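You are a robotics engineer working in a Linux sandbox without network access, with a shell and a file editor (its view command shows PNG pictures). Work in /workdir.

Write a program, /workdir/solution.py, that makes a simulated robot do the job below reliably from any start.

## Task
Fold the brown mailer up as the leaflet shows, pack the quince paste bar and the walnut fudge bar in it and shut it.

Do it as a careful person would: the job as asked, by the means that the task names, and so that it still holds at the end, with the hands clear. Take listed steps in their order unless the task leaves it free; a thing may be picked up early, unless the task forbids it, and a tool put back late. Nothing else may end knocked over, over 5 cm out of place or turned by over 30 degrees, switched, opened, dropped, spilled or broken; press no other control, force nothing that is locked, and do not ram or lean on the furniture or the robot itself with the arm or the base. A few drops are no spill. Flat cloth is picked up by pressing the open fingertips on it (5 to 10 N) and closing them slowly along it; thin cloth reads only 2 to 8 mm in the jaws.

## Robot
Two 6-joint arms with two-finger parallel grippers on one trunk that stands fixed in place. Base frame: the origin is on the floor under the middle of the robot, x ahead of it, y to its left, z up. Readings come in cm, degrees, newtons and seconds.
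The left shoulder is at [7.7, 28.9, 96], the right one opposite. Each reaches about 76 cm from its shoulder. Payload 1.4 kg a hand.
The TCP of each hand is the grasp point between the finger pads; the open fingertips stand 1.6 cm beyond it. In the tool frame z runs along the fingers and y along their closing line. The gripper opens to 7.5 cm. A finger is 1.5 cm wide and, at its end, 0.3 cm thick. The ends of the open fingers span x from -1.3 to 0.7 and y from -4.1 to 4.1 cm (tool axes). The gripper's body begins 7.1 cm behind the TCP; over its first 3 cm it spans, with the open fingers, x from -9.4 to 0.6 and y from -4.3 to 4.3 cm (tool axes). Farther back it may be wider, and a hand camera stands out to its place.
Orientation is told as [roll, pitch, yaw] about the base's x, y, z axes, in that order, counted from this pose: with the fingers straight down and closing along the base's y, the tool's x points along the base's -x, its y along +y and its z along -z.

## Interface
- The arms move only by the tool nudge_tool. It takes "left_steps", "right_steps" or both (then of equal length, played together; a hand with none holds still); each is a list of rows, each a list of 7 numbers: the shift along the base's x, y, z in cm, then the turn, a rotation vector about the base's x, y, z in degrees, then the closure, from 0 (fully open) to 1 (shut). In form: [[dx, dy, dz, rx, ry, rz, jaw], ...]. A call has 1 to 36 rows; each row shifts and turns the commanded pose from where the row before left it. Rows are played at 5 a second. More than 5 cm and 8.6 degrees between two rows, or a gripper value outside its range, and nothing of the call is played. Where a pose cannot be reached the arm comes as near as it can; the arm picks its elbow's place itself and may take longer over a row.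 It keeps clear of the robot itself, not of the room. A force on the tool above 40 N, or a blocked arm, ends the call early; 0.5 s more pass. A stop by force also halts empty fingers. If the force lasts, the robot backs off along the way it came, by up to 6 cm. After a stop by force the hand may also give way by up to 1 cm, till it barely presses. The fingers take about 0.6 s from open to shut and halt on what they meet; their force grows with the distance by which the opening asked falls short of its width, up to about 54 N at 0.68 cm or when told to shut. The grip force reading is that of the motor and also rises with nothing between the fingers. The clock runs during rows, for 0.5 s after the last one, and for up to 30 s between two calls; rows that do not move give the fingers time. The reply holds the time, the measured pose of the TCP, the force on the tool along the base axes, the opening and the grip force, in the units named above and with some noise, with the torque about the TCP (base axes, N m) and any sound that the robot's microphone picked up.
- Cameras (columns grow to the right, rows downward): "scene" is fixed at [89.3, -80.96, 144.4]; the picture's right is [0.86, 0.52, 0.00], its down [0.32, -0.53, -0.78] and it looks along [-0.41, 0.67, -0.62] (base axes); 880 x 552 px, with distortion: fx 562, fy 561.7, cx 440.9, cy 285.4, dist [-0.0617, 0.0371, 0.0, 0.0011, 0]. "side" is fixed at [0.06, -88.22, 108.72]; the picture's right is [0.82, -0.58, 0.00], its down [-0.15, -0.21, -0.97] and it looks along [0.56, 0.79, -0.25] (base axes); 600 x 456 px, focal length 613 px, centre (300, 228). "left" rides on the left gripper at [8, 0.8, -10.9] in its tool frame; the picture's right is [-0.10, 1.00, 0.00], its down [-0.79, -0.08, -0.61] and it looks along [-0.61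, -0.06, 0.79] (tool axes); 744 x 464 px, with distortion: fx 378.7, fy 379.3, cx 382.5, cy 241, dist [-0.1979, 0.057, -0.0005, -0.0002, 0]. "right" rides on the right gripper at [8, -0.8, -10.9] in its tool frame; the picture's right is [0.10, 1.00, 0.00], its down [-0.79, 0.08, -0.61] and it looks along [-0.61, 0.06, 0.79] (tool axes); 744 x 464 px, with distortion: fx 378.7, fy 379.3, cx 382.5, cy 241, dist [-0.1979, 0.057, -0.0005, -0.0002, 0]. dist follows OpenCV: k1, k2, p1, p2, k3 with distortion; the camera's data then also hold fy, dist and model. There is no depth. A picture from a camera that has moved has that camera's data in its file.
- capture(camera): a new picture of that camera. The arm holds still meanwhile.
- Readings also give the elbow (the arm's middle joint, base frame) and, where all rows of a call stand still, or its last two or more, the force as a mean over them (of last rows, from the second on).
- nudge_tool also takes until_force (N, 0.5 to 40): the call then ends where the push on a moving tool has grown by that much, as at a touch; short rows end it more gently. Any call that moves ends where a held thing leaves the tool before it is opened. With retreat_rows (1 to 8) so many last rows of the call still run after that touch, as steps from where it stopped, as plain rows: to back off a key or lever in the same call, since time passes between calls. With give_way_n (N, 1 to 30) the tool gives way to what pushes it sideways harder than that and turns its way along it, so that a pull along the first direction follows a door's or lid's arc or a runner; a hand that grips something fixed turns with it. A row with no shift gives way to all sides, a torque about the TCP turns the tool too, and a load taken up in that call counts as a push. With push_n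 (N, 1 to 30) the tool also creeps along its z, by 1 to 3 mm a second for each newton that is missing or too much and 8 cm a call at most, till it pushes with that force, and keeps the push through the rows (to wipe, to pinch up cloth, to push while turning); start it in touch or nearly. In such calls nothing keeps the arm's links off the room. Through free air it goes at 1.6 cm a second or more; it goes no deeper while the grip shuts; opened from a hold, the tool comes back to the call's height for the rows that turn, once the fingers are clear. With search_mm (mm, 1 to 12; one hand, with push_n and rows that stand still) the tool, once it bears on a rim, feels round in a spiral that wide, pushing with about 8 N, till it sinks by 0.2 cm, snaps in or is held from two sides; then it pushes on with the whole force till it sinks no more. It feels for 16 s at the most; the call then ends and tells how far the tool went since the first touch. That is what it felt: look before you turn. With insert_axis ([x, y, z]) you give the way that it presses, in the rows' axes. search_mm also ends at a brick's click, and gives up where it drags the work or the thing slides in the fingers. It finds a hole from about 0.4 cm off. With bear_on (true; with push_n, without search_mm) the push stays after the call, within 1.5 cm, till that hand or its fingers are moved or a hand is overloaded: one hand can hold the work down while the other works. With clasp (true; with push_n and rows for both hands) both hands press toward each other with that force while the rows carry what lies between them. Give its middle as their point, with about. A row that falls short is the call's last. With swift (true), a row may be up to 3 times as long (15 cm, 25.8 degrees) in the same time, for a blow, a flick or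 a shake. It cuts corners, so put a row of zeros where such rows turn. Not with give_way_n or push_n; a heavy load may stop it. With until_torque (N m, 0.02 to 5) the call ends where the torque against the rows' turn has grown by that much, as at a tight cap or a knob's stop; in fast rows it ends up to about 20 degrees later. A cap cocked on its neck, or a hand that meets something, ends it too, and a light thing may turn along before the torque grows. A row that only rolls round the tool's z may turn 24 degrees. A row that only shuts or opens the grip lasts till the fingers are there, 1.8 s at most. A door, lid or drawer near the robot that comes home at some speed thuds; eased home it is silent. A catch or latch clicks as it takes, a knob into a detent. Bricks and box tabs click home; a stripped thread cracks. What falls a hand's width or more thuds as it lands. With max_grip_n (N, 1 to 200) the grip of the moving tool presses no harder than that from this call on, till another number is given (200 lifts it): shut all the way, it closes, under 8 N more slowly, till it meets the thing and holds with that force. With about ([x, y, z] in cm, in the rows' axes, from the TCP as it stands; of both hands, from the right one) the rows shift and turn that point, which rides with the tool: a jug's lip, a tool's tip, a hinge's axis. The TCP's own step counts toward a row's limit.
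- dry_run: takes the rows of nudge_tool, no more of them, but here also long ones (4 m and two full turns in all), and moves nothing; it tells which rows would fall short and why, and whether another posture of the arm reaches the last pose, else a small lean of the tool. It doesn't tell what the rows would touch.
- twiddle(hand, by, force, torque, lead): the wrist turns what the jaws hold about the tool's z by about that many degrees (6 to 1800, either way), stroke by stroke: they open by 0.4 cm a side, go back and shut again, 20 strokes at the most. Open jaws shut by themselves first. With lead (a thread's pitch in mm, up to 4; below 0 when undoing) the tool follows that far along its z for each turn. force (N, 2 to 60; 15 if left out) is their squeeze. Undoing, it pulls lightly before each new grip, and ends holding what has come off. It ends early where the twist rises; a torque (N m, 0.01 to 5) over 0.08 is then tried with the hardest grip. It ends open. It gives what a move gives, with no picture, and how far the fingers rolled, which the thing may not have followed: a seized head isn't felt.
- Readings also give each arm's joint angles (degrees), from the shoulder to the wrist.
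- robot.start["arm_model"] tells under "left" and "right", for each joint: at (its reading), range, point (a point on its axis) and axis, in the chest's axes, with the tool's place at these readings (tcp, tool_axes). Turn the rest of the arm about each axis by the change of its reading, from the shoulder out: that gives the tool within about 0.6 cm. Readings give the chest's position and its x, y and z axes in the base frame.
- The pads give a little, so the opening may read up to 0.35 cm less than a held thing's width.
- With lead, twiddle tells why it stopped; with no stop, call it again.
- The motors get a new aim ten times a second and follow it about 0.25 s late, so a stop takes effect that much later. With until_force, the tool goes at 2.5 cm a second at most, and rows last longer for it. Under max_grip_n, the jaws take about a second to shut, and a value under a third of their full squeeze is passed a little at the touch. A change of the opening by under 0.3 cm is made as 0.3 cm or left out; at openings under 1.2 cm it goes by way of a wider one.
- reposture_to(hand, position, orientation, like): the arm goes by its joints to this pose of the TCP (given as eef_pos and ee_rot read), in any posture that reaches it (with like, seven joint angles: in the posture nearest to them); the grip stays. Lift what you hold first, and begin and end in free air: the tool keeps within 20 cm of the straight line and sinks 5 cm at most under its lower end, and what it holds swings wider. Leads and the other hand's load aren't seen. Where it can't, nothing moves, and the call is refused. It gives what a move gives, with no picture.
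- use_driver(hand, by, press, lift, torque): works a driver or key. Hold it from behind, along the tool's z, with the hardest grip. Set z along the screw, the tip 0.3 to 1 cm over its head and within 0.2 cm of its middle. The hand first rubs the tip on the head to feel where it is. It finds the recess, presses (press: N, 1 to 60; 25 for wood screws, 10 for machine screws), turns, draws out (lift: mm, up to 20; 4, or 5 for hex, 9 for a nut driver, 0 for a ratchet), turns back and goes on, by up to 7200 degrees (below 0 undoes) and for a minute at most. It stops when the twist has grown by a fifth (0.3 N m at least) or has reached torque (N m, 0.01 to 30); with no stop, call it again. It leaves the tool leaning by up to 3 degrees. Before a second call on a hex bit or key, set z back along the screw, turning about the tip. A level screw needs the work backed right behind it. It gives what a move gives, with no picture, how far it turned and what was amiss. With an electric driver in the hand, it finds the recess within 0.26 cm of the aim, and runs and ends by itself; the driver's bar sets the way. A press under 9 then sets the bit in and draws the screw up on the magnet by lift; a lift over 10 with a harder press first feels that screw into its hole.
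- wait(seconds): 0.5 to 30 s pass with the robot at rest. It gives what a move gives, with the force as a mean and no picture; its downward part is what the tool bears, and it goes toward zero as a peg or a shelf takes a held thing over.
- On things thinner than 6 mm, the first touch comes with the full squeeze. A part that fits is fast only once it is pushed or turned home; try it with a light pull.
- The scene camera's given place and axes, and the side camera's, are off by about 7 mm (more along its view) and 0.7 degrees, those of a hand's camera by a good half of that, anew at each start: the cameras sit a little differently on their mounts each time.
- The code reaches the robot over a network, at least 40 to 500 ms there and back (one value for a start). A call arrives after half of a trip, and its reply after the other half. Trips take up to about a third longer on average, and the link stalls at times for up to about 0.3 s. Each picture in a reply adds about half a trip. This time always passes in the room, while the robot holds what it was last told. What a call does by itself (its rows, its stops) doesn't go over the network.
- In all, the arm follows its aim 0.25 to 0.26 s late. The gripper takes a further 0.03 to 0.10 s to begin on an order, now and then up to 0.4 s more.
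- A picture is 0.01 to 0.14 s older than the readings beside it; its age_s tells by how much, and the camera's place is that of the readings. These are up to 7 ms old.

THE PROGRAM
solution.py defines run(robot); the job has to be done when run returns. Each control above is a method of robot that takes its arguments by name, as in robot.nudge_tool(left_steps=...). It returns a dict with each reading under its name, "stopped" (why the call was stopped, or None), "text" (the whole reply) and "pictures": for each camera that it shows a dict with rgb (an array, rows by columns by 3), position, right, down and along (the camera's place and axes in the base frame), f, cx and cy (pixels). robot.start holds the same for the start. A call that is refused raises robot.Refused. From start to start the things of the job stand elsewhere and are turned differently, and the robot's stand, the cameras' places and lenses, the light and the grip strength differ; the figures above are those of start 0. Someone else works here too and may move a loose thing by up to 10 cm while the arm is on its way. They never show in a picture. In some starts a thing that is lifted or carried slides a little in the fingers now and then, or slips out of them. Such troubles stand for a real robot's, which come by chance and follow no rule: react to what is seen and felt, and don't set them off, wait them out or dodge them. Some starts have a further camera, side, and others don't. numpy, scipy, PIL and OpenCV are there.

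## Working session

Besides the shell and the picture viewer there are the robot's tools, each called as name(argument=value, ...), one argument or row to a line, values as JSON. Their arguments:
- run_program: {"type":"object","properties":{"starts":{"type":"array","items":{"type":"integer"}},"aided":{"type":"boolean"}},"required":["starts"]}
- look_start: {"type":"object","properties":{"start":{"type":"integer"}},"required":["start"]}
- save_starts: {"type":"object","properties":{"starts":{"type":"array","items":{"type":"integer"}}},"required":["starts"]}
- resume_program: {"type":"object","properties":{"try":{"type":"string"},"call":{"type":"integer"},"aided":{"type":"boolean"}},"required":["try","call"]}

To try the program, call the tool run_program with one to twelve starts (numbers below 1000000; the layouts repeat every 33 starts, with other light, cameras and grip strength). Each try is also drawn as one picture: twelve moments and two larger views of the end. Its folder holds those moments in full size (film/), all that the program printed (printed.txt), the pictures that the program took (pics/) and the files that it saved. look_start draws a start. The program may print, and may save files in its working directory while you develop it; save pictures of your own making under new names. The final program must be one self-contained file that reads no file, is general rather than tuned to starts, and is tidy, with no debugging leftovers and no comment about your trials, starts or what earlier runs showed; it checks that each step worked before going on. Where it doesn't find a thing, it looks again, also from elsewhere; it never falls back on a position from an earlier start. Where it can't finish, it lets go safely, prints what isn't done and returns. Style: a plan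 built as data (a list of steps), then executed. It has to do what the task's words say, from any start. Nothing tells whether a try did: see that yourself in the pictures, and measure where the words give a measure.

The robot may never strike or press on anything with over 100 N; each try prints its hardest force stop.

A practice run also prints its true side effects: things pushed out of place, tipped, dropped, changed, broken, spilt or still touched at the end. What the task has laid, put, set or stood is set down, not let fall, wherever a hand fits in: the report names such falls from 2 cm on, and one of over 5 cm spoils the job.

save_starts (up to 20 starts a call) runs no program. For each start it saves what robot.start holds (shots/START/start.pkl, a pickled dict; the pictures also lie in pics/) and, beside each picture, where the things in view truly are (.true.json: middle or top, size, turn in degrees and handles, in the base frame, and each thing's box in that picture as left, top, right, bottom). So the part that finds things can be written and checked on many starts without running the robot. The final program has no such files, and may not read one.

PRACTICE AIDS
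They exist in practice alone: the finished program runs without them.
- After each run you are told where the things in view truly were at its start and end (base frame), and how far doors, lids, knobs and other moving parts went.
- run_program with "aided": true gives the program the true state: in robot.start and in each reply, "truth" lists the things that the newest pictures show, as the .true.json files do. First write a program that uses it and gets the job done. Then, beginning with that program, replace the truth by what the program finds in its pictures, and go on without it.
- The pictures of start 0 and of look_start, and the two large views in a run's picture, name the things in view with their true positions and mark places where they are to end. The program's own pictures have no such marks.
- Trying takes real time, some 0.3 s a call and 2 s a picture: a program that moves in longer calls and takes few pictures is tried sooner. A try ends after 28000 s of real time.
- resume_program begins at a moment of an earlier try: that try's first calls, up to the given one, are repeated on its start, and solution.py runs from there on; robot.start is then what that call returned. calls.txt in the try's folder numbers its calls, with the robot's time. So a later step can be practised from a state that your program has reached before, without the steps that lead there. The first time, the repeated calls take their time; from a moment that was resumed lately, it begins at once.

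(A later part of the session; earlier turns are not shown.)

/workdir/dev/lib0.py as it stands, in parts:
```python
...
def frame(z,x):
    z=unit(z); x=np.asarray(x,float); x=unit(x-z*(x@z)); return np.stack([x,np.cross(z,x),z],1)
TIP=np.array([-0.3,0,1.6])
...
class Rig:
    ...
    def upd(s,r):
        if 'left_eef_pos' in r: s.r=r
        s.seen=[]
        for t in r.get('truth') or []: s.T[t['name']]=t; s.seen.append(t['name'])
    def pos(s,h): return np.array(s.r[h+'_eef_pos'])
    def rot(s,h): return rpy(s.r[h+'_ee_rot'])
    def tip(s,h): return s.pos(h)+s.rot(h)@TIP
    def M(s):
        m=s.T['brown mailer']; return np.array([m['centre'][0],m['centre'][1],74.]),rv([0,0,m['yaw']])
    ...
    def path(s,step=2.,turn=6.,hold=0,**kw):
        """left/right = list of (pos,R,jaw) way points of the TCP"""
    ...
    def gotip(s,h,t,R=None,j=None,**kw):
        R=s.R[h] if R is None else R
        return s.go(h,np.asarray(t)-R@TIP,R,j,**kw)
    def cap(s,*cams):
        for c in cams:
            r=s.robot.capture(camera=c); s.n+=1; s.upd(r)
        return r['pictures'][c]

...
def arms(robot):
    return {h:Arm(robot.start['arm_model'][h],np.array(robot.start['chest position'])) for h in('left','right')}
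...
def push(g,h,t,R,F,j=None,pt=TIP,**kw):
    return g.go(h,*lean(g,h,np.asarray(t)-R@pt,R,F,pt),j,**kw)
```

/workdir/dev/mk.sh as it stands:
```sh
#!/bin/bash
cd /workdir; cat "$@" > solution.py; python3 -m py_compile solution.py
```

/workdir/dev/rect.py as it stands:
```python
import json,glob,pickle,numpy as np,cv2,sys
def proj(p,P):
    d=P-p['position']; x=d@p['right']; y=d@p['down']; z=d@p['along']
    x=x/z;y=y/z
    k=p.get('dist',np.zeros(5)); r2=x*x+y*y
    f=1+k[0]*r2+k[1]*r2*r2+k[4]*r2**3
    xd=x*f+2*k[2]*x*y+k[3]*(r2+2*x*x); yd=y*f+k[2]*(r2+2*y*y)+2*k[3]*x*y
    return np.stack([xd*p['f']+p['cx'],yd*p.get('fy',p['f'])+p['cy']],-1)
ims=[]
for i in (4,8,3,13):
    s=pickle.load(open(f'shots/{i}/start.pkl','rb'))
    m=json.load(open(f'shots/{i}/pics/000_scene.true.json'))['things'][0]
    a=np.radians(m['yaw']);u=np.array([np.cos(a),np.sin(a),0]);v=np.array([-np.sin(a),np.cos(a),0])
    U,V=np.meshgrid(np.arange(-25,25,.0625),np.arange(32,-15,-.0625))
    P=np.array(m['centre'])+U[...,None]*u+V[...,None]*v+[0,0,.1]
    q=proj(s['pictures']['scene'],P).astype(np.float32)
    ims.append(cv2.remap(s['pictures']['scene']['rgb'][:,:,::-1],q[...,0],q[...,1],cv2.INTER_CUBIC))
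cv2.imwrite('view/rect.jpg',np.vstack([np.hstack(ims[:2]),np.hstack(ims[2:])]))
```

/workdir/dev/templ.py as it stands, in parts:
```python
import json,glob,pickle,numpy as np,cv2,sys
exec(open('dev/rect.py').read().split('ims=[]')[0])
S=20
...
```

run_program(
  starts=[30],
  aided=true,
)

```text
start 30: the program ran to its end; ended at 29 s after 18 calls; force stops 0; side effects: sweets box is still touched; picture: runs/017_start30/film.png
truly, at the start (base frame, cm): brown mailer middle [41.5, 4.7, 74.1], turned -96.0 degrees; quince paste bar middle [42.7, 35.6, 74.9], turned -150.0 degrees; brown mailer inside top [41.9, 4.7, 74.3], turned -96.0 degrees; walnut fudge bar middle [43.7, -32.4, 74.8], turned -103.0 degrees; brown mailer right front ear middle [31.8, -5.8, 74.1], turned to -0.0 degrees (shut 90.0, open 0.0); brown mailer right wall top middle [39.8, -11.0, 74.1], turned to 0.0 degrees (shut 90.0, open 0.0); brown mailer right inner wall middle [39.5, -14.3, 74.1], turned to 0.0 degrees (shut 90.0, open 0.0); brown mailer right outer wall middle [40.2, -7.6, 74.1], turned to -0.0 degrees (shut 90.0, open 0.0); brown mailer left front ear middle [34.2, 17.1, 74.1], turned to -0.0 degrees (shut 90.0, open 0.0); brown mailer front wall middle [32.9, 5.7, 74.1], turned to 0.0 degrees (shut 90.0, open 0.0); brown mailer right back ear middle [48.8, -7.6, 74.1], turned to 0.0 degrees (shut 90.0, open 0.0); brown mailer left outer wall middle [42.8, 17.1, 74.1], turned to -0.0 degrees (shut 90.0, open 0.0); brown mailer left wall top middle [43.2, 20.4, 74.1], turned to 0.0 degrees (shut 90.0, open 0.0); brown mailer left inner wall middle [43.5, 23.7, 74.1], turned to 0.0 degrees (shut 90.0, open 0.0); brown mailer back wall middle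 [50.2, 3.8, 74.1], turned to -0.0 degrees (shut 90.0, open 0.0); brown mailer left back ear middle [51.3, 15.3, 74.1], turned to 0.0 degrees (shut 90.0, open 0.0)
truly, at the end (base frame, cm): brown mailer middle [41.5, 4.8, 74.1], turned -96.0 degrees; quince paste bar middle [42.7, 35.6, 74.9], turned -150.0 degrees; brown mailer inside top [41.9, 4.7, 74.3], turned -96.0 degrees; walnut fudge bar middle [43.7, -32.4, 74.8], turned -103.0 degrees; brown mailer left outer wall middle [42.9, 17.1, 74.2], turned to 0.0 degrees (shut 90.0, open 0.0); brown mailer back wall middle [50.2, 3.9, 74.2], turned to 0.0 degrees (shut 90.0, open 0.0); brown mailer front wall middle [32.9, 5.7, 74.2], turned to 0.0 degrees (shut 90.0, open 0.0); brown mailer left back ear middle [51.3, 15.3, 74.2], turned to 0.0 degrees (shut 90.0, open 0.0); brown mailer right wall top middle [39.8, -10.9, 74.2], turned to -0.1 degrees (shut 90.0, open 0.0); brown mailer left front ear middle [34.2, 17.1, 74.2], turned to 0.0 degrees (shut 90.0, open 0.0); brown mailer left wall top middle [43.2, 20.5, 74.2], turned to -0.0 degrees (shut 90.0, open 0.0); brown mailer right outer wall middle [40.2, -7.5, 74.2], turned to 0.4 degrees (shut 90.0, open 0.0); brown mailer right inner wall middle [39.5, -14.2, 74.2], turned to 0.0 degrees (shut 90.0, open 0.0); brown mailer right front ear middle [31.8, -5.7, 74.2], turned to 0.0 degrees (shut 90.0, open 0.0); brown mailer left inner wall middle [43.6, 23.8, 74.2], turned to -0.0 degrees (shut 90.0, open 0.0); brown mailer right back ear middle [48.8, -7.5, 74.2], turned to 0.0 degrees (shut 90.0, open 0.0)
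truly, parts that move: brown mailer right front ear turns from 90 (shut) to 0 (open) degrees: -0 at the start, -0 to -0 on the way, 0 at the end; brown mailer right wall top turns from 90 (shut) to 0 (open) degrees: 0 at the start, -0.1 to 9.7 on the way, -0.1 at the end; brown mailer right inner wall turns from 90 (shut) to 0 (open) degrees: 0 at the start, 0 to 9.2 on the way, 0 at the end; brown mailer right outer wall turns from 90 (shut) to 0 (open) degrees: -0 at the start, -0 to 6.2 on the way, 0.4 at the end; brown mailer left front ear turns from 90 (shut) to 0 (open) degrees: -0 at the start, -0 to -0 on the way, 0 at the end; brown mailer front wall turns from 90 (shut) to 0 (open) degrees: 0 at the start, 0 to 0 on the way, 0 at the end; brown mailer right back ear turns from 90 (shut) to 0 (open) degrees: 0 at the start, 0 to 0 on the way, 0 at the end; brown mailer left outer wall turns from 90 (shut) to 0 (open) degrees: -0 at the start, -0 to -0 on the way, 0 at the end
12 4 [22.2 -0.2  0. ] 22.1,1.1:3/2/2 21.9,2.4:5/6/5 21.5,3.5:6/10/9 18.5,4.6:0/-0/0
0/-0/0
0/-0/0
0/-0/0
```

```bash
cd /workdir; cat > dev/e3.py <<'EOF'
def run(robot):
    g=Rig(robot); g.A=arms(robot)
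    c,Rm=g.M()
    W=lambda u,v,z: c+Rm@np.array([u,v,z],float)
    D=lambda u,v,z: Rm@np.array([u,v,z],float)
    Rl=frame(D(0.7,0,-1),D(0,-1,0))
    g.path(left=[(W(-3,0,10)-Rl@TIP,Rl,1)],right=[(W(21,0,10),frame(D(0,0,-1),D(0,-1,0)),0)])
    g.gotip('left',W(-3,0,1.5)); g.gotip('left',W(-3,0,0)); push(g,'left',W(-3,0,0.3),Rl,[0,0,-15])
    an=lambda: [g.T['brown mailer right %s'%k]['now'] for k in('outer wall','wall top','inner wall')]
    def A():
        a=np.radians(np.cumsum(an())); h=np.sin(a)@[6.1,.68,6.0]
        return '%.1f/%.1f/%.1f h%.2f'%(*an(),h)
    for tilt,F in ((12,4),(0,4),(12,7),(-8,4),(25,4)):
        Rr=frame(D(-np.tan(np.radians(tilt)),0,-1),D(0,-1,0))
        pt=TIP+[0,3.75*np.sign((Rr.T@D(1,0,0))[1]),0]
        P=lambda: g.pos('right')+g.rot('right')@pt
        S=lambda: '%.2f,%.2f:'%tuple((Rm.T@(P()-c))[[0,2]])+A()
        push(g,'right',W(23.3,0,4),Rr,[0,0,0],0,pt); push(g,'right',W(23.3,0,0),Rr,[0,0,-3],0,pt)
        push(g,'right',W(21.3,0,0),Rr,D(-1.5,0,-3),0,pt,step=.5)
        t=P(); push(g,'right',t,Rr,D(-F,0,-3),0,pt,step=.5); o=[S()]
        push(g,'right',t+D(-.1,0,1.8),Rr,D(-F,0,0),0,pt,step=1); o+=[S()]
        for w in (2,4,8):
            g.upd(robot.wait(seconds=w)); o+=[S()]
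        print(tilt,F,' | '.join(o))
        push(g,'right',P()+[0,0,.5],Rr,D(0,0,0),0,pt,step=1)
        push(g,'right',W(24,0,3),Rr,[0,0,0],0,pt); print('   ',A())
EOF
dev/mk.sh dev/lib0.py dev/e3.py
```

```text
(no output)
```

run_program(
  starts=[30],
  aided=true,
)

```text
start 30: the program ran to its end; ended at 141 s after 54 calls; force stops 0; side effects: sweets box is still touched; picture: runs/018_start30/film.png
truly, at the start (base frame, cm): brown mailer middle [41.5, 4.7, 74.1], turned -96.0 degrees; quince paste bar middle [42.7, 35.6, 74.9], turned -150.0 degrees; brown mailer inside top [41.9, 4.7, 74.3], turned -96.0 degrees; walnut fudge bar middle [43.7, -32.4, 74.8], turned -103.0 degrees; brown mailer right front ear middle [31.8, -5.8, 74.1], turned to -0.0 degrees (shut 90.0, open 0.0); brown mailer right wall top middle [39.8, -11.0, 74.1], turned to 0.0 degrees (shut 90.0, open 0.0); brown mailer right inner wall middle [39.5, -14.3, 74.1], turned to 0.0 degrees (shut 90.0, open 0.0); brown mailer right outer wall middle [40.2, -7.6, 74.1], turned to -0.0 degrees (shut 90.0, open 0.0); brown mailer left front ear middle [34.2, 17.1, 74.1], turned to -0.0 degrees (shut 90.0, open 0.0); brown mailer front wall middle [32.9, 5.7, 74.1], turned to 0.0 degrees (shut 90.0, open 0.0); brown mailer right back ear middle [48.8, -7.6, 74.1], turned to 0.0 degrees (shut 90.0, open 0.0); brown mailer left outer wall middle [42.8, 17.1, 74.1], turned to -0.0 degrees (shut 90.0, open 0.0); brown mailer left wall top middle [43.2, 20.4, 74.1], turned to 0.0 degrees (shut 90.0, open 0.0); brown mailer left inner wall middle [43.5, 23.7, 74.1], turned to 0.0 degrees (shut 90.0, open 0.0); brown mailer back wall middle [50.2, 3.8, 74.1],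 turned to -0.0 degrees (shut 90.0, open 0.0); brown mailer left back ear middle [51.3, 15.3, 74.1], turned to 0.0 degrees (shut 90.0, open 0.0)
truly, at the end (base frame, cm): brown mailer middle [41.6, 5.0, 74.1], turned -96.0 degrees; quince paste bar middle [42.7, 35.6, 74.9], turned -150.0 degrees; brown mailer inside top [42.0, 5.0, 74.3], turned -96.0 degrees; walnut fudge bar middle [43.7, -32.4, 74.8], turned -103.0 degrees; brown mailer right inner wall middle [39.5, -14.0, 74.3], turned to 1.1 degrees (shut 90.0, open 0.0); brown mailer right wall top middle [39.8, -10.6, 74.2], turned to 0.9 degrees (shut 90.0, open 0.0); brown mailer left outer wall middle [42.9, 17.4, 74.2], turned to 0.1 degrees (shut 90.0, open 0.0); brown mailer front wall middle [32.9, 6.0, 74.2], turned to 0.0 degrees (shut 90.0, open 0.0); brown mailer back wall middle [50.2, 4.1, 74.1], turned to 0.0 degrees (shut 90.0, open 0.0); brown mailer right outer wall middle [40.2, -7.3, 74.1], turned to -0.0 degrees (shut 90.0, open 0.0); brown mailer left back ear middle [51.3, 15.5, 74.2], turned to 0.0 degrees (shut 90.0, open 0.0); brown mailer left front ear middle [34.3, 17.4, 74.2], turned to 0.0 degrees (shut 90.0, open 0.0); brown mailer left wall top middle [43.3, 20.7, 74.2], turned to -0.0 degrees (shut 90.0, open 0.0); brown mailer right front ear middle [31.8, -5.4, 74.2], turned to 0.0 degrees (shut 90.0, open 0.0); brown mailer right back ear middle [48.8, -7.3, 74.2], turned to 0.0 degrees (shut 90.0, open 0.0); brown mailer left inner wall middle [43.7, 24.0, 74.2], turned to -0.0 degrees (shut 90.0, open 0.0)
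truly, parts that move: brown mailer right front ear turns from 90 (shut) to 0 (open) degrees: -0 at the start, -0 to -0 on the way, 0 at the end; brown mailer right wall top turns from 90 (shut) to 0 (open) degrees: 0 at the start, 0 to 3.7 on the way, 0.9 at the end; brown mailer right inner wall turns from 90 (shut) to 0 (open) degrees: 0 at the start, 0 to 3.4 on the way, 1.1 at the end; brown mailer right outer wall turns from 90 (shut) to 0 (open) degrees: -0 at the start, -0 to 4.5 on the way, -0 at the end; brown mailer left front ear turns from 90 (shut) to 0 (open) degrees: -0 at the start, -0 to -0 on the way, 0 at the end; brown mailer front wall turns from 90 (shut) to 0 (open) degrees: 0 at the start, 0 to 0 on the way, 0 at the end; brown mailer right back ear turns from 90 (shut) to 0 (open) degrees: 0 at the start, 0 to 0 on the way, 0 at the end; brown mailer left outer wall turns from 90 (shut) to 0 (open) degrees: -0 at the start, -0 to 0.1 on the way, 0.1 at the end
12 4 22.14,0.02:0.0/-0.0/0.0 h0.00 | 22.02,1.25:3.4/2.2/1.9 h1.21 | 22.02,1.26:3.4/2.3/2.0 h1.23 | 22.02,1.29:3.4/2.4/2.1 h1.26 | 22.02,1.32:3.4/2.7/2.4 h1.32
    0.1/0.9/1.1 h0.24
0 4 22.14,0.29:-0.0/1.4/1.5 h0.32 | 22.07,1.55:4.4/2.9/2.5 h1.58 | 22.06,1.59:4.5/3.1/2.7 h1.64 | 22.05,1.63:4.5/3.3/2.9 h1.68 | 22.05,1.69:4.5/3.5/3.1 h1.73
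    -0.0/0.8/0.9 h0.19
12 7 21.99,0.04:0.0/0.8/0.8 h0.18 | 21.67,1.25:3.4/3.1/2.8 h1.41 | 21.66,1.27:3.4/3.3/2.9 h1.44 | 21.64,1.30:3.4/3.4/3.1 h1.47 | 21.64,1.37:3.4/3.7/3.4 h1.54
    -0.0/0.8/0.9 h0.19
-8 4 20.35,0.72:-0.0/0.8/0.9 h0.19 | 20.42,2.52:-0.0/0.8/0.9 h0.19 | 20.40,2.53:-0.0/0.8/0.9 h0.19 | 20.38,2.56:-0.0/0.8/0.9 h0.19 | 20.37,2.58:-0.0/0.8/0.9 h0.19
    -0.0/0.8/0.9 h0.19
25 4 21.71,-0.08:0.0/0.6/0.7 h0.14 | 21.63,1.16:3.7/2.6/2.2 h1.36 | 21.63,1.18:3.8/2.6/2.2 h1.38 | 21.62,1.21:3.9/2.6/2.3 h1.41 | 21.62,1.25:4.0/2.8/2.4 h1.47
    -0.0/0.9/1.1 h0.22
```

```bash
cd /workdir
cat > dev/e3.py <<'EOF'
def run(robot):
    g=Rig(robot); g.A=arms(robot)
    c,Rm=g.M()
    W=lambda u,v,z: c+Rm@np.array([u,v,z],float)
    D=lambda u,v,z: Rm@np.array([u,v,z],float)
    Rl=frame(D(0.7,0,-1),D(0,-1,0))
    g.path(left=[(W(-4,0,10)-Rl@TIP,Rl,1)],right=[(W(21,0,10),frame(D(0,0,-1),D(0,-1,0)),0)])
    g.gotip('left',W(-4,0,1.5)); g.gotip('left',W(-4,0,0)); push(g,'left',W(-4,0,0.3),Rl,[0,0,-15])
    an=lambda: [g.T['brown mailer right %s'%k]['now'] for k in('outer wall','wall top','inner wall')]
    def A():
        a=np.radians(np.cumsum(an())); h=np.sin(a)@[6.1,.68,6.0]
        return '%.1f/%.1f/%.1f h%.2f'%(*an(),h)
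    T=lambda tilt: frame(D(-np.tan(np.radians(tilt)),0,-1),D(0,-1,0))
    Rr=T(20); F=4
    pt=TIP+[0,3.75*np.sign((Rr.T@D(1,0,0))[1]),0]
    P=lambda: g.pos('right')+g.rot('right')@pt
    S=lambda: 't%.0f %.1f,%.1f:'%(g.r['time'],*(Rm.T@(P()-c))[[0,2]])+A()
    def w(t): g.upd(robot.wait(seconds=t)); print('  wait',S())
    push(g,'right',W(23.3,0,4),Rr,[0,0,0],0,pt); push(g,'right',W(23.3,0,0),Rr,[0,0,-3],0,pt)
    push(g,'right',W(21.3,0,0),Rr,D(-1.5,0,-3),0,pt,step=.5)
    t=P(); push(g,'right',t,Rr,D(-F,0,-3),0,pt,step=.5)
    push(g,'right',t+D(-.2,0,2.8),Rr,D(-F,0,0),0,pt,step=1); print(S()); w(12)
    push(g,'right',P()+[0,0,.5],Rr,D(0,0,0),0,pt,step=1)
    Rr=T(40)
    push(g,'right',W(24,0,3),Rr,[0,0,0],0,pt); print(S()); w(5)
    push(g,'right',W(23.3,0,0),Rr,[0,0,-3],0,pt)
    push(g,'right',W(19.5,0,0),Rr,D(-1.5,0,-2),0,pt,step=.5); print(S())
    push(g,'right',W(18,0,3),Rr,D(0,0,0),0,pt,step=1); print(S())
    push(g,'right',W(16,0,6),Rr,D(0,0,0),0,pt,step=1); print(S()); g.cap('scene'); w(5)
    push(g,'right',W(24,0,3),Rr,D(0,0,0),0,pt); print(S())
    pt=TIP
    push(g,'right',W(24,0,2),Rr,D(0,0,0),1,pt); push(g,'right',W(23,0,.6),Rr,D(0,0,0),1,pt); print(S())
    push(g,'right',W(17,0,.8),Rr,D(0,0,0),1,pt,step=1); print(S())
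    for u,z in((14,2.5),(12,4),(9.3,4.5)):
        push(g,'right',W(u,0,z),Rr,D(-1,0,0),1,pt,step=1); print(S(),g.r['right_ft_force'])
    g.cap('scene')
    push(g,'right',W(16,0,3),Rr,D(0,0,0),1,pt); print(S()); w(10)
    push(g,'right',W(9.3,0,4.5),Rr,D(-1,0,0),1,pt); print(S()); w(20)
    push(g,'right',W(16,0,3),Rr,D(0,0,0),1,pt); print(S()); w(10)
    push(g,'right',W(9.3,0,4.5),Rr,D(-1,0,0),1,pt);push(g,'right',W(6.5,0,3.8),Rr,D(-1,0,0),1,pt); print(S()); g.cap('scene')
    push(g,'right',W(9.3,0,4.5),Rr,D(-1,0,0),1,pt);push(g,'right',W(16,0,3),Rr,D(0,0,0),1,pt); print(S()); w(10); w(30)
    g.cap('scene')
EOF
dev/mk.sh dev/lib0.py dev/e3.py
```

```text
(no output)
```

run_program(
  starts=[30],
  aided=true,
)

```text
start 30: the program ran to its end; ended at 157 s after 41 calls; force stops 0; side effects: sweets box is still touched; picture: runs/019_start30/film.png
truly, at the start (base frame, cm): brown mailer middle [41.5, 4.7, 74.1], turned -96.0 degrees; quince paste bar middle [42.7, 35.6, 74.9], turned -150.0 degrees; brown mailer inside top [41.9, 4.7, 74.3], turned -96.0 degrees; walnut fudge bar middle [43.7, -32.4, 74.8], turned -103.0 degrees; brown mailer right front ear middle [31.8, -5.8, 74.1], turned to -0.0 degrees (shut 90.0, open 0.0); brown mailer right wall top middle [39.8, -11.0, 74.1], turned to 0.0 degrees (shut 90.0, open 0.0); brown mailer right inner wall middle [39.5, -14.3, 74.1], turned to 0.0 degrees (shut 90.0, open 0.0); brown mailer right outer wall middle [40.2, -7.6, 74.1], turned to -0.0 degrees (shut 90.0, open 0.0); brown mailer left front ear middle [34.2, 17.1, 74.1], turned to -0.0 degrees (shut 90.0, open 0.0); brown mailer front wall middle [32.9, 5.7, 74.1], turned to 0.0 degrees (shut 90.0, open 0.0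); brown mailer right back ear middle [48.8, -7.6, 74.1], turned to 0.0 degrees (shut 90.0, open 0.0); brown mailer left outer wall middle [42.8, 17.1, 74.1], turned to -0.0 degrees (shut 90.0, open 0.0); brown mailer left wall top middle [43.2, 20.4, 74.1], turned to 0.0 degrees (shut 90.0, open 0.0); brown mailer left inner wall middle [43.5, 23.7, 74.1], turned to 0.0 degrees (shut 90.0, open 0.0); brown mailer back wall middle [50.2, 3.8, 74.1], turned to -0.0 degrees (shut 90.0, open 0.0); brown mailer left back ear middle [51.3, 15.3, 74.1], turned to 0.0 degrees (shut 90.0, open 0.0)
truly, at the end (base frame, cm): brown mailer middle [41.8, 6.4, 74.1], turned -97.0 degrees; quince paste bar middle [42.7, 35.6, 74.9], turned -150.0 degrees; brown mailer inside top [42.2, 6.3, 74.3], turned -97.0 degrees; walnut fudge bar middle [43.7, -32.4, 74.8], turned -103.0 degrees; brown mailer right wall top middle [40.1, -6.8, 79.2], turned to 3.6 degrees (shut 90.0, open 0.0); brown mailer right inner wall middle [40.0, -7.2, 82.5], turned to 31.7 degrees (shut 90.0, open 0.0); brown mailer left outer wall middle [43.4, 18.7, 74.2], turned to 0.0 degrees (shut 90.0, open 0.0); brown mailer right outer wall middle [40.4, -4.8, 76.6], turned to 51.8 degrees (shut 90.0, open 0.0); brown mailer front wall middle [33.2, 7.5, 74.2], turned to 0.0 degrees (shut 90.0, open 0.0); brown mailer back wall middle [50.4, 5.2, 74.1], turned to 0.0 degrees (shut 90.0, open 0.0); brown mailer left front ear middle [34.8, 18.9, 74.2], turned to 0.0 degrees (shut 90.0, open 0.0); brown mailer left wall top middle [43.8, 22.0, 74.2], turned to -0.0 degrees (shut 90.0, open 0.0); brown mailer left back ear middle [51.8, 16.6, 74.2], turned to 0.0 degrees (shut 90.0, open 0.0); brown mailer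 right front ear middle [31.8, -3.9, 74.2], turned to 0.0 degrees (shut 90.0, open 0.0); brown mailer right back ear middle [48.8, -6.1, 74.2], turned to 0.0 degrees (shut 90.0, open 0.0); brown mailer left inner wall middle [44.3, 25.3, 74.2], turned to -0.0 degrees (shut 90.0, open 0.0)
truly, parts that move: brown mailer right front ear turns from 90 (shut) to 0 (open) degrees: -0 at the start, -0 to -0 on the way, 0 at the end; brown mailer right wall top turns from 90 (shut) to 0 (open) degrees: 0 at the start, 0 to 14.5 on the way, 3.6 at the end; brown mailer right inner wall turns from 90 (shut) to 0 (open) degrees: 0 at the start, 0 to 59.6 on the way, 31.7 at the end; brown mailer right outer wall turns from 90 (shut) to 0 (open) degrees: -0 at the start, -0 to 105.1 on the way, 51.8 at the end; brown mailer left front ear turns from 90 (shut) to 0 (open) degrees: -0 at the start, -0 to -0 on the way, 0 at the end; brown mailer front wall turns from 90 (shut) to 0 (open) degrees: 0 at the start, 0 to 0 on the way, 0 at the end; brown mailer right back ear turns from 90 (shut) to 0 (open) degrees: 0 at the start, 0 to 0 on the way, 0 at the end; brown mailer left outer wall turns from 90 (shut) to 0 (open) degrees: -0 at the start, -0 to 0.1 on the way, 0 at the end
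t15 21.8,2.2:5.8/4.5/4.1 h2.23
  wait t28 21.8,2.3:5.8/4.9/4.5 h2.32
t31 23.9,3.0:0.0/0.4/0.6 h0.11
  wait t36 24.0,3.1:0.0/0.4/0.6 h0.11
t40 21.4,-0.1:0.1/0.3/0.4 h0.10
t42 21.1,1.3:2.3/4.4/4.2 h1.46
t44 17.8,5.4:-0.0/14.5/51.8 h5.66
  wait t50 17.1,5.7:-0.0/14.5/59.6 h5.94
t52 23.9,3.2:0.7/2.5/31.8 h3.55
t54 23.1,0.8:0.7/2.5/31.8 h3.55
t56 17.1,0.9:2.9/7.5/44.3 h5.33
t58 15.4,1.2:12.6/9.7/46.5 h7.18 [-0.3, -5.7, -0.3]
t60 15.0,2.1:19.8/9.6/42.5 h8.10 [-1.0, -11.3, 1.2]
t61 10.9,3.5:55.4/4.5/32.1 h11.61 [-2.0, -3.2, 0.2]
t63 15.8,2.8:27.1/3.7/31.9 h8.46
  wait t74 15.9,2.8:27.1/3.7/31.9 h8.46
t75 9.7,4.2:69.3/3.7/31.9 h12.15
  wait t96 9.5,4.3:70.9/3.7/31.9 h12.17
t98 16.0,2.7:38.9/3.7/31.9 h10.07
  wait t109 16.0,2.7:38.9/3.7/31.9 h10.07
t112 6.7,4.2:105.0/3.6/31.7 h10.37
t115 15.8,2.8:51.8/3.6/31.7 h11.35
  wait t126 15.9,2.8:51.8/3.6/31.7 h11.35
  wait t156 15.9,2.8:51.8/3.6/31.7 h11.35
```

```bash
cd /workdir
cat > dev/e3.py <<'EOF'
def run(robot):
    robot.start['arm_model']=pickle.load(open('/workdir/shots/30/start.pkl','rb'))['arm_model'] if 0 else robot.start.get('arm_model')
    print(robot.start.keys())
    g=Rig(robot); g.cap('scene'); g.upd(robot.wait(seconds=.5)); print(g.r.keys())
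EOF
cat runs/019_start30/calls.txt | tail -3; dev/mk.sh dev/lib0.py; cat >> solution.py <<'EOF'

def run(robot):
    print(list(robot.start.keys()))
EOF
```

```text
39 125.6 s wait
40 156.4 s wait
41 156.7 s capture
```

resume_program(
  try="019_start30",
  call=38,
  aided=true,
)

```text
start 30: the program ran to its end; ended at 115 s after 0 calls; force stops 0; side effects: sweets box is still touched; picture: runs/020_start30/film.png
truly, at the start (base frame, cm): brown mailer middle [41.5, 4.7, 74.1], turned -96.0 degrees; quince paste bar middle [42.7, 35.6, 74.9], turned -150.0 degrees; brown mailer inside top [41.9, 4.7, 74.3], turned -96.0 degrees; walnut fudge bar middle [43.7, -32.4, 74.8], turned -103.0 degrees; brown mailer right front ear middle [31.8, -5.8, 74.1], turned to -0.0 degrees (shut 90.0, open 0.0); brown mailer right wall top middle [39.8, -11.0, 74.1], turned to 0.0 degrees (shut 90.0, open 0.0); brown mailer right inner wall middle [39.5, -14.3, 74.1], turned to 0.0 degrees (shut 90.0, open 0.0); brown mailer right outer wall middle [40.2, -7.6, 74.1], turned to -0.0 degrees (shut 90.0, open 0.0); brown mailer left front ear middle [34.2, 17.1, 74.1], turned to -0.0 degrees (shut 90.0, open 0.0); brown mailer front wall middle [32.9, 5.7, 74.1], turned to 0.0 degrees (shut 90.0, open 0.0); brown mailer right back ear middle [48.8, -7.6, 74.1], turned to 0.0 degrees (shut 90.0, open 0.0); brown mailer left outer wall middle [42.8, 17.1, 74.1], turned to -0.0 degrees (shut 90.0, open 0.0); brown mailer left wall top middle [43.2, 20.4, 74.1], turned to 0.0 degrees (shut 90.0, open 0.0); brown mailer left inner wall middle [43.5, 23.7, 74.1], turned to 0.0 degrees (shut 90.0, open 0.0); brown mailer back wall middle [50.2, 3.8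, 74.1], turned to -0.0 degrees (shut 90.0, open 0.0); brown mailer left back ear middle [51.3, 15.3, 74.1], turned to 0.0 degrees (shut 90.0, open 0.0)
truly, at the end (base frame, cm): brown mailer middle [41.8, 6.4, 74.1], turned -97.0 degrees; quince paste bar middle [42.7, 35.6, 74.9], turned -150.0 degrees; brown mailer inside top [42.2, 6.3, 74.3], turned -97.0 degrees; walnut fudge bar middle [43.7, -32.4, 74.8], turned -103.0 degrees; brown mailer right wall top middle [40.1, -6.8, 79.2], turned to 3.6 degrees (shut 90.0, open 0.0); brown mailer right inner wall middle [40.0, -7.1, 82.5], turned to 31.7 degrees (shut 90.0, open 0.0); brown mailer left outer wall middle [43.4, 18.7, 74.2], turned to 0.0 degrees (shut 90.0, open 0.0); brown mailer right outer wall middle [40.4, -4.8, 76.6], turned to 51.8 degrees (shut 90.0, open 0.0); brown mailer front wall middle [33.2, 7.5, 74.2], turned to 0.0 degrees (shut 90.0, open 0.0); brown mailer back wall middle [50.5, 5.3, 74.1], turned to -0.0 degrees (shut 90.0, open 0.0); brown mailer left front ear middle [34.8, 18.9, 74.2], turned to 0.0 degrees (shut 90.0, open 0.0); brown mailer left wall top middle [43.8, 22.0, 74.2], turned to -0.0 degrees (shut 90.0, open 0.0); brown mailer left back ear middle [51.8, 16.7, 74.2], turned to 0.0 degrees (shut 90.0, open 0.0); brown mailer right front ear middle [31.8, -3.9, 74.2], turned to 0.0 degrees (shut 90.0, open 0.0); brown mailer right back ear middle [48.8, -6.1, 74.2], turned to 0.0 degrees (shut 90.0, open 0.0); brown mailer left inner wall middle [44.3, 25.3, 74.2], turned to -0.0 degrees (shut 90.0, open 0.0)
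truly, parts that move: brown mailer right front ear turns from 90 (shut) to 0 (open) degrees: -0 at the start, -0 to -0 on the way, 0 at the end; brown mailer right wall top turns from 90 (shut) to 0 (open) degrees: 0 at the start, 0 to 14.5 on the way, 3.6 at the end; brown mailer right inner wall turns from 90 (shut) to 0 (open) degrees: 0 at the start, 0 to 59.6 on the way, 31.7 at the end; brown mailer right outer wall turns from 90 (shut) to 0 (open) degrees: -0 at the start, -0 to 105.1 on the way, 51.8 at the end; brown mailer left front ear turns from 90 (shut) to 0 (open) degrees: -0 at the start, -0 to -0 on the way, 0 at the end; brown mailer front wall turns from 90 (shut) to 0 (open) degrees: 0 at the start, 0 to 0 on the way, 0 at the end; brown mailer right back ear turns from 90 (shut) to 0 (open) degrees: 0 at the start, 0 to 0 on the way, 0 at the end; brown mailer left outer wall turns from 90 (shut) to 0 (open) degrees: -0 at the start, -0 to 0.1 on the way, 0 at the end
['stopped', 'text', 'time', 'left_eef_pos', 'left_ee_rot', 'left_ft_force', 'left_ft_torque', 'left_width', 'left_grasp_force', 'left_joint angles', 'left_elbow', 'right_eef_pos', 'right_ee_rot', 'right_ft_force', 'right_ft_torque', 'right_width', 'right_grasp_force', 'right_joint angles', 'right_elbow', "right joints allow a turn about the tool's z of", 'chest position', 'chest axes', 'truth', 'pictures', 'arm_model']
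```

```bash
cd /workdir; cat > dev/res.py <<'EOF'
#!/usr/bin/env python3
"""res.py RUN CALL -> prints CMD line with the commanded pose after that call"""
import sys,glob,pickle,numpy as np
run=glob.glob(f'/workdir/runs/{int(sys.argv[1]):03d}_*')[0]
t=[float(l.split()[1]) for l in open(run+'/calls.txt') if l.split()[0]==sys.argv[2]][0]
log=pickle.load(open(run+'/log.pkl','rb'))[0]
e=[e for e in log if e['r']['time']<=t+.11][-1]
print('CMD=',{h:(c[0].tolist(),c[1].tolist(),float(c[2])) for h,c in e['cmd'].items()})
EOF
cat >> dev/lib0.py <<'EOF'

def rig(robot):
    g=Rig(robot); g.A=arms(robot)
    for h,(p,R,j) in globals().get('CMD',{}).items(): g.p[h],g.R[h],g.j[h]=np.array(p),np.array(R),j
    return g
EOF
python3 dev/res.py 19 38 > dev/cmd.py
cat > dev/e3.py <<'EOF'
def run(robot):
    g=rig(robot); g.cap('scene')
    c,Rm=g.M()
    W=lambda u,v,z: c+Rm@np.array([u,v,z],float)
    D=lambda u,v,z: Rm@np.array([u,v,z],float)
    Rl=frame(D(0.7,0,-1),D(0,-1,0))
    push(g,'left',g.tip('left'),Rl,[0,0,0]); g.gotip('left',W(-3,0,2)); g.gotip('left',W(-8,0,2)); g.gotip('left',W(-8,0,0)); push(g,'left',W(-8,0,0.3),Rl,[0,0,-20])
    an=lambda: [g.T['brown mailer right %s'%k]['now'] for k in('outer wall','wall top','inner wall')]
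    A=lambda: '%.1f/%.1f/%.1f'%tuple(an())
    T=lambda tilt: frame(D(-np.tan(np.radians(tilt)),0,-1),D(0,-1,0))
    Rr=T(40); pt=TIP
    P=lambda: g.pos('right')+g.rot('right')@pt
    S=lambda: 't%.0f %.1f,%.1f:'%(g.r['time'],*(Rm.T@(P()-c))[[0,2]])+A()
    def w(t): g.upd(robot.wait(seconds=t)); print('  wait',S())
    def arc(th,F,r=4.3):
        a=np.radians(th); push(g,'right',W(9.3+r*np.cos(a)+.4*np.sin(a),0,.15+r*np.sin(a)-.4*np.cos(a)),Rr,D(-F*np.sin(a),0,F*np.cos(a)),1,pt)
    def back():
        for th in(130,100,70,40): arc(th,0)
        print('rel',S())
    for th in(60,90,120,150): arc(th,2)
    print(S(),g.r['right_ft_force']); back()
    for th in(90,120,150,170): arc(th,3)
    print(S(),g.r['right_ft_force']); back()
    for th in(90,120,150,175): arc(th,3)
    arc(178,10)
    print(S(),g.r['right_ft_force']);g.cap('scene'); back()
    for th in(90,120,150,175): arc(th,3)
    arc(178,10); w(30); back()
    for th in(90,120,150,175): arc(th,3)
    arc(178,10); w(30);w(30); back()
    for th in(90,120,150,175): arc(th,3)
    arc(178,10); arc(178,20,1); print(S(),g.r['right_ft_force']); arc(170,0); back()
    g.cap('scene')
EOF
dev/mk.sh dev/lib0.py dev/cmd.py dev/e3.py
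```

```text
(no output)
```

resume_program(
  try="019_start30",
  call=38,
  aided=true,
)

```text
start 30: the program ran to its end; ended at 286 s after 65 calls; force stops 0; side effects: sweets box is still touched; picture: runs/021_start30/film.png
truly, at the start (base frame, cm): brown mailer middle [41.5, 4.7, 74.1], turned -96.0 degrees; quince paste bar middle [42.7, 35.6, 74.9], turned -150.0 degrees; brown mailer inside top [41.9, 4.7, 74.3], turned -96.0 degrees; walnut fudge bar middle [43.7, -32.4, 74.8], turned -103.0 degrees; brown mailer right front ear middle [31.8, -5.8, 74.1], turned to -0.0 degrees (shut 90.0, open 0.0); brown mailer right wall top middle [39.8, -11.0, 74.1], turned to 0.0 degrees (shut 90.0, open 0.0); brown mailer right inner wall middle [39.5, -14.3, 74.1], turned to 0.0 degrees (shut 90.0, open 0.0); brown mailer right outer wall middle [40.2, -7.6, 74.1], turned to -0.0 degrees (shut 90.0, open 0.0); brown mailer left front ear middle [34.2, 17.1, 74.1], turned to -0.0 degrees (shut 90.0, open 0.0); brown mailer front wall middle [32.9, 5.7, 74.1], turned to 0.0 degrees (shut 90.0, open 0.0); brown mailer right back ear middle [48.8, -7.6, 74.1], turned to 0.0 degrees (shut 90.0, open 0.0); brown mailer left outer wall middle [42.8, 17.1, 74.1], turned to -0.0 degrees (shut 90.0, open 0.0); brown mailer left wall top middle [43.2, 20.4, 74.1], turned to 0.0 degrees (shut 90.0, open 0.0); brown mailer left inner wall middle [43.5, 23.7, 74.1], turned to 0.0 degrees (shut 90.0, open 0.0); brown mailer back wall middle [50.2, 3.8, 74.1], turned to -0.0 degrees (shut 90.0, open 0.0); brown mailer left back ear middle [51.3, 15.3, 74.1], turned to 0.0 degrees (shut 90.0, open 0.0)
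truly, at the end (base frame, cm): brown mailer middle [41.8, 6.7, 74.1], turned -97.0 degrees; quince paste bar middle [42.7, 35.6, 74.9], turned -150.0 degrees; brown mailer inside top [42.2, 6.6, 74.3], turned -97.0 degrees; walnut fudge bar middle [43.7, -32.4, 74.8], turned -103.0 degrees; brown mailer left outer wall middle [43.4, 19.0, 74.2], turned to 0.1 degrees (shut 90.0, open 0.0); brown mailer right wall top middle [40.6, -3.1, 80.6], turned to 3.2 degrees (shut 90.0, open 0.0); brown mailer right outer wall middle [40.6, -2.8, 77.2], turned to 85.1 degrees (shut 90.0, open 0.0); brown mailer left wall top middle [43.9, 22.3, 74.2], turned to 0.0 degrees (shut 90.0, open 0.0); brown mailer right inner wall middle [40.8, -1.6, 83.5], turned to 31.4 degrees (shut 90.0, open 0.0); brown mailer left front ear middle [34.8, 19.2, 74.2], turned to 0.1 degrees (shut 90.0, open 0.0); brown mailer left back ear middle [51.8, 17.0, 74.2], turned to 0.1 degrees (shut 90.0, open 0.0); brown mailer right front ear middle [31.9, -3.6, 74.2], turned to 0.1 degrees (shut 90.0, open 0.0); brown mailer left inner wall middle [44.3, 25.6, 74.2], turned to -0.0 degrees (shut 90.0, open 0.0); brown mailer right back ear middle [48.8, -5.8, 74.2], turned to 0.1 degrees (shut 90.0, open 0.0); brown mailer front wall middle [33.2, 7.8, 74.2], turned to 0.0 degrees (shut 90.0, open 0.0); brown mailer back wall middle [50.5, 5.6, 74.1], turned to 0.0 degrees (shut 90.0, open 0.0)
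truly, parts that move: brown mailer right front ear turns from 90 (shut) to 0 (open) degrees: -0 at the start, -0 to 0.1 on the way, 0.1 at the end; brown mailer right wall top turns from 90 (shut) to 0 (open) degrees: 0 at the start, 0 to 3.6 on the way, 3.2 at the end; brown mailer right inner wall turns from 90 (shut) to 0 (open) degrees: 0 at the start, 0 to 31.7 on the way, 31.4 at the end; brown mailer right outer wall turns from 90 (shut) to 0 (open) degrees: -0 at the start, -0 to 142.3 on the way, 85.1 at the end; brown mailer left front ear turns from 90 (shut) to 0 (open) degrees: -0 at the start, -0 to 0.1 on the way, 0.1 at the end; brown mailer front wall turns from 90 (shut) to 0 (open) degrees: 0 at the start, 0 to 0 on the way, 0 at the end; brown mailer right back ear turns from 90 (shut) to 0 (open) degrees: 0 at the start, 0 to 0.1 on the way, 0.1 at the end; brown mailer left outer wall turns from 90 (shut) to 0 (open) degrees: -0 at the start, -0 to 0.1 on the way, 0.1 at the end
t127 5.9,2.9:138.9/3.6/31.7 [-3.2, -2.3, 3.8]
rel t132 12.7,2.7:71.2/3.6/31.7
t137 5.8,2.5:141.6/3.6/31.7 [-3.6, -8.7, 10.8]
rel t142 12.6,3.0:78.0/3.6/31.7
t148 5.7,2.5:142.2/3.5/31.7 [-5.1, -9.9, 19.4]
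rel t154 12.6,2.9:83.1/3.5/31.7
  wait t192 5.8,2.4:142.2/3.5/31.6
rel t197 12.5,3.1:85.2/3.5/31.6
  wait t234 5.7,2.5:142.1/3.5/31.6
  wait t265 5.6,2.5:142.1/3.5/31.6
rel t270 12.5,3.3:85.2/3.5/31.6
t278 7.7,1.0:140.9/3.5/31.6 [0.0, -2.4, 19.4]
rel t286 12.4,3.2:85.1/3.2/31.4
```

```bash
cd /workdir
cat dev/geo.py; cat dev/summ.py; ls view
```

```text
import json,glob,pickle,numpy as np,collections
np.set_printoptions(precision=2,suppress=True)
acc=collections.defaultdict(lambda: collections.defaultdict(list))
for i in range(33):
    T={}
    for f in glob.glob(f'shots/{i}/pics/*.true.json'):
        for t in json.load(open(f))['things']: T[t['name']]=t
    m=T['brown mailer']; a=np.radians(m['yaw']); R=np.array([[np.cos(a),np.sin(a),0],[-np.sin(a),np.cos(a),0],[0,0,1]]); c=np.array(m['centre'])
    for k,t in T.items():
        if k.startswith('brown mailer '):
            for f in ('centre','pivot','top'):
                if f in t: acc[k][f].append(R@(np.array(t[f])-c))
            if 'handles' in t:
                for j,h in enumerate(t['handles']): acc[k]['h%d'%j].append(R@(np.array(h)-c))
            if 'axis' in t: acc[k]['axis'].append(R@np.array(t['axis'])); acc[k]['so'].append(t['shut_open']); acc[k]['now'].append([t['now']])
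for k in sorted(acc):
    print(k,len(acc[k]['centre']),{f:np.mean(v,0) for f,v in acc[k].items() if len(v)})
import json,glob,pickle,numpy as np
names=set()
for i in range(33):
    try: s=pickle.load(open(f'shots/{i}/start.pkl','rb'))
    except: continue
    T={}
    for f in glob.glob(f'shots/{i}/pics/*.true.json'):
        for t in json.load(open(f))['things']: T[t['name']]=t
    names|=set(T)
    m=T['brown mailer']
    print(i,'side' in s['pictures'],'M',m['centre'],m['size'],m['yaw'],T['brown mailer inside']['size'],end=' ')
    for k in sorted(T):
        if 'mailer' not in k: print(k[:6],T[k]['centre'],T[k]['size'],T[k]['yaw'],end=' ')
    print('\n      L',s['left_eef_pos'],'R',s['right_eef_pos'],'scene',s['pictures']['scene']['position'],s['chest position'], len(T))
print(sorted(names))
leaf.png
m0.jpg
m1.jpg
m2.jpg
m3.jpg
rect.jpg
s.jpg
```

```bash
cd /workdir; cat > dev/tops.py <<'EOF'
import json,glob,pickle,numpy as np,cv2,sys
exec(open('dev/rect.py').read().split('ims=[]')[0])
def top(i,k=2.6):
    s=pickle.load(open(f'shots/{i}/start.pkl','rb'))
    Y,X=np.meshgrid(np.arange(62,-66,-1/k),np.arange(95,5,-1/k))
    P=np.stack([X,Y,X*0+74.1],-1)
    p=s['pictures']['scene']; q=proj(p,P).astype(np.float32)
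    im=cv2.remap(p['rgb'][:,:,::-1],q[...,0],q[...,1],cv2.INTER_LINEAR)
    f=lambda x,y:(int((62-y)*k),int((95-x)*k))
    for x in (20,40,60,80): cv2.line(im,f(x,62),f(x,58),(0,255,0),1); cv2.putText(im,str(x),f(x,58),0,.35,(0,255,0))
    for sy in (30,-30): cv2.circle(im,f(6,sy),int(53*k),(255,255,0),1)
    cv2.putText(im,str(i),(30,18),0,.6,(0,255,0),2)
    return im
ids=list(map(int,sys.argv[1:]))
ims=[top(i) for i in ids]
while len(ims)%6: ims.append(ims[0]*0)
cv2.imwrite('view/tops.jpg',np.vstack([np.hstack(ims[i:i+6]) for i in range(0,len(ims),6)]),[1,90])
EOF
python3 dev/tops.py $(seq 0 32); python3 dev/geo.py | head -30
```

```text
brown mailer back wall 31 {'centre': array([-0.01,  8.72,  0.  ]), 'pivot': array([-0.02,  5.66,  0.  ]), 'axis': array([1., 0., 0.]), 'so': array([90.,  0.]), 'now': array([0.])}
brown mailer front wall 27 {'centre': array([-0.03, -8.67,  0.  ]), 'pivot': array([-0.01, -5.64,  0.  ]), 'axis': array([-1.,  0.,  0.]), 'so': array([90.,  0.]), 'now': array([0.])}
brown mailer inside 0 {'top': array([-0.01,  0.41,  0.2 ])}
brown mailer left back ear 28 {'centre': array([-11.49,   8.59,   0.  ]), 'pivot': array([-9.  ,  8.79,  0.  ]), 'h0': array([-13.44,   8.2 ,   0.  ]), 'axis': array([-0.,  1.,  0.]), 'so': array([90.,  0.]), 'now': array([0.])}
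brown mailer left front ear 26 {'centre': array([-11.51,  -8.54,   0.  ]), 'pivot': array([-9.01, -8.75,  0.  ]), 'h0': array([-13.45,  -8.16,   0.  ]), 'axis': array([0., 1., 0.]), 'so': array([90.,  0.]), 'now': array([0.])}
brown mailer left inner wall 22 {'centre': array([-19.12,   0.01,   0.  ]), 'pivot': array([-16.12,   0.02,   0.  ]), 'h0': array([-21.35,   0.02,   0.  ]), 'axis': array([-0.,  1.,  0.]), 'so': array([90.,  0.]), 'now': array([0.])}
brown mailer left lid wing 18 {'centre': array([-10.45,  17.32,   0.  ]), 'pivot': array([-8.21, 17.09,  0.  ]), 'h0': array([-12.59,  18.46,   0.  ]), 'axis': array([-0.,  1.,  0.]), 'so': array([90.,  0.]), 'now': array([0.])}
brown mailer left outer wall 28 {'centre': array([-12.41,   0.02,   0.  ]), 'pivot': array([-9.34,  0.01,  0.  ]), 'axis': array([0., 1., 0.]), 'so': array([90.,  0.]), 'now': array([0.])}
brown mailer left wall top 25 {'centre': array([-15.8 ,   0.01,   0.  ]), 'pivot': array([-15.43,   0.01,   0.  ]), 'axis': array([-0.,  1.,  0.]), 'so': array([90.,  0.]), 'now': array([0.])}
brown mailer lid 20 {'centre': array([ 0.01, 17.27,  0.  ]), 'pivot': array([ 0.01, 11.76,  0.  ]), 'axis': array([1., 0., 0.]), 'so': array([90.,  0.]), 'now': array([0.])}
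brown mailer right back ear 24 {'centre': array([11.49,  8.56,  0.  ]), 'pivot': array([8.99, 8.78, 0.  ]), 'h0': array([13.43,  8.17,  0.  ]), 'axis': array([-0., -1.,  0.]), 'so': array([90.,  0.]), 'now': array([0.])}
brown mailer right front ear 27 {'centre': array([11.47, -8.56,  0.  ]), 'pivot': array([ 8.97, -8.77,  0.  ]), 'h0': array([13.43, -8.17,  0.  ]), 'axis': array([ 0., -1.,  0.]), 'so': array([90.,  0.]), 'now': array([0.])}
brown mailer right inner wall 19 {'centre': array([19.1 ,  0.01,  0.  ]), 'pivot': array([16.09,  0.01,  0.  ]), 'h0': array([21.33,  0.01,  0.  ]), 'axis': array([-0., -1.,  0.]), 'so': array([90.,  0.]), 'now': array([0.])}
brown mailer right lid wing 13 {'centre': array([10.47, 17.29,  0.  ]), 'pivot': array([ 8.23, 17.07,  0.  ]), 'h0': array([12.65, 18.44,  0.  ]), 'axis': array([-0., -1.,  0.]), 'so': array([90.,  0.]), 'now': array([0.])}
brown mailer right outer wall 26 {'centre': array([12.38, -0.01,  0.  ]), 'pivot': array([9.31, 0.  , 0.  ]), 'axis': array([-0., -1.,  0.]), 'so': array([90.,  0.]), 'now': array([0.])}
brown mailer right wall top 21 {'centre': array([15.76, -0.  ,  0.  ]), 'pivot': array([15.4,  0. ,  0. ]), 'axis': array([-0., -1.,  0.]), 'so': array([90.,  0.]), 'now': array([0.])}
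brown mailer tuck flap 9 {'centre': array([ 0.03, 25.44,  0.  ]), 'pivot': array([ 0.04, 22.7 ,  0.  ]), 'h0': array([ 0.04, 27.33,  0.  ]), 'axis': array([ 1., -0.,  0.]), 'so': array([90.,  0.]), 'now': array([0.])}
```

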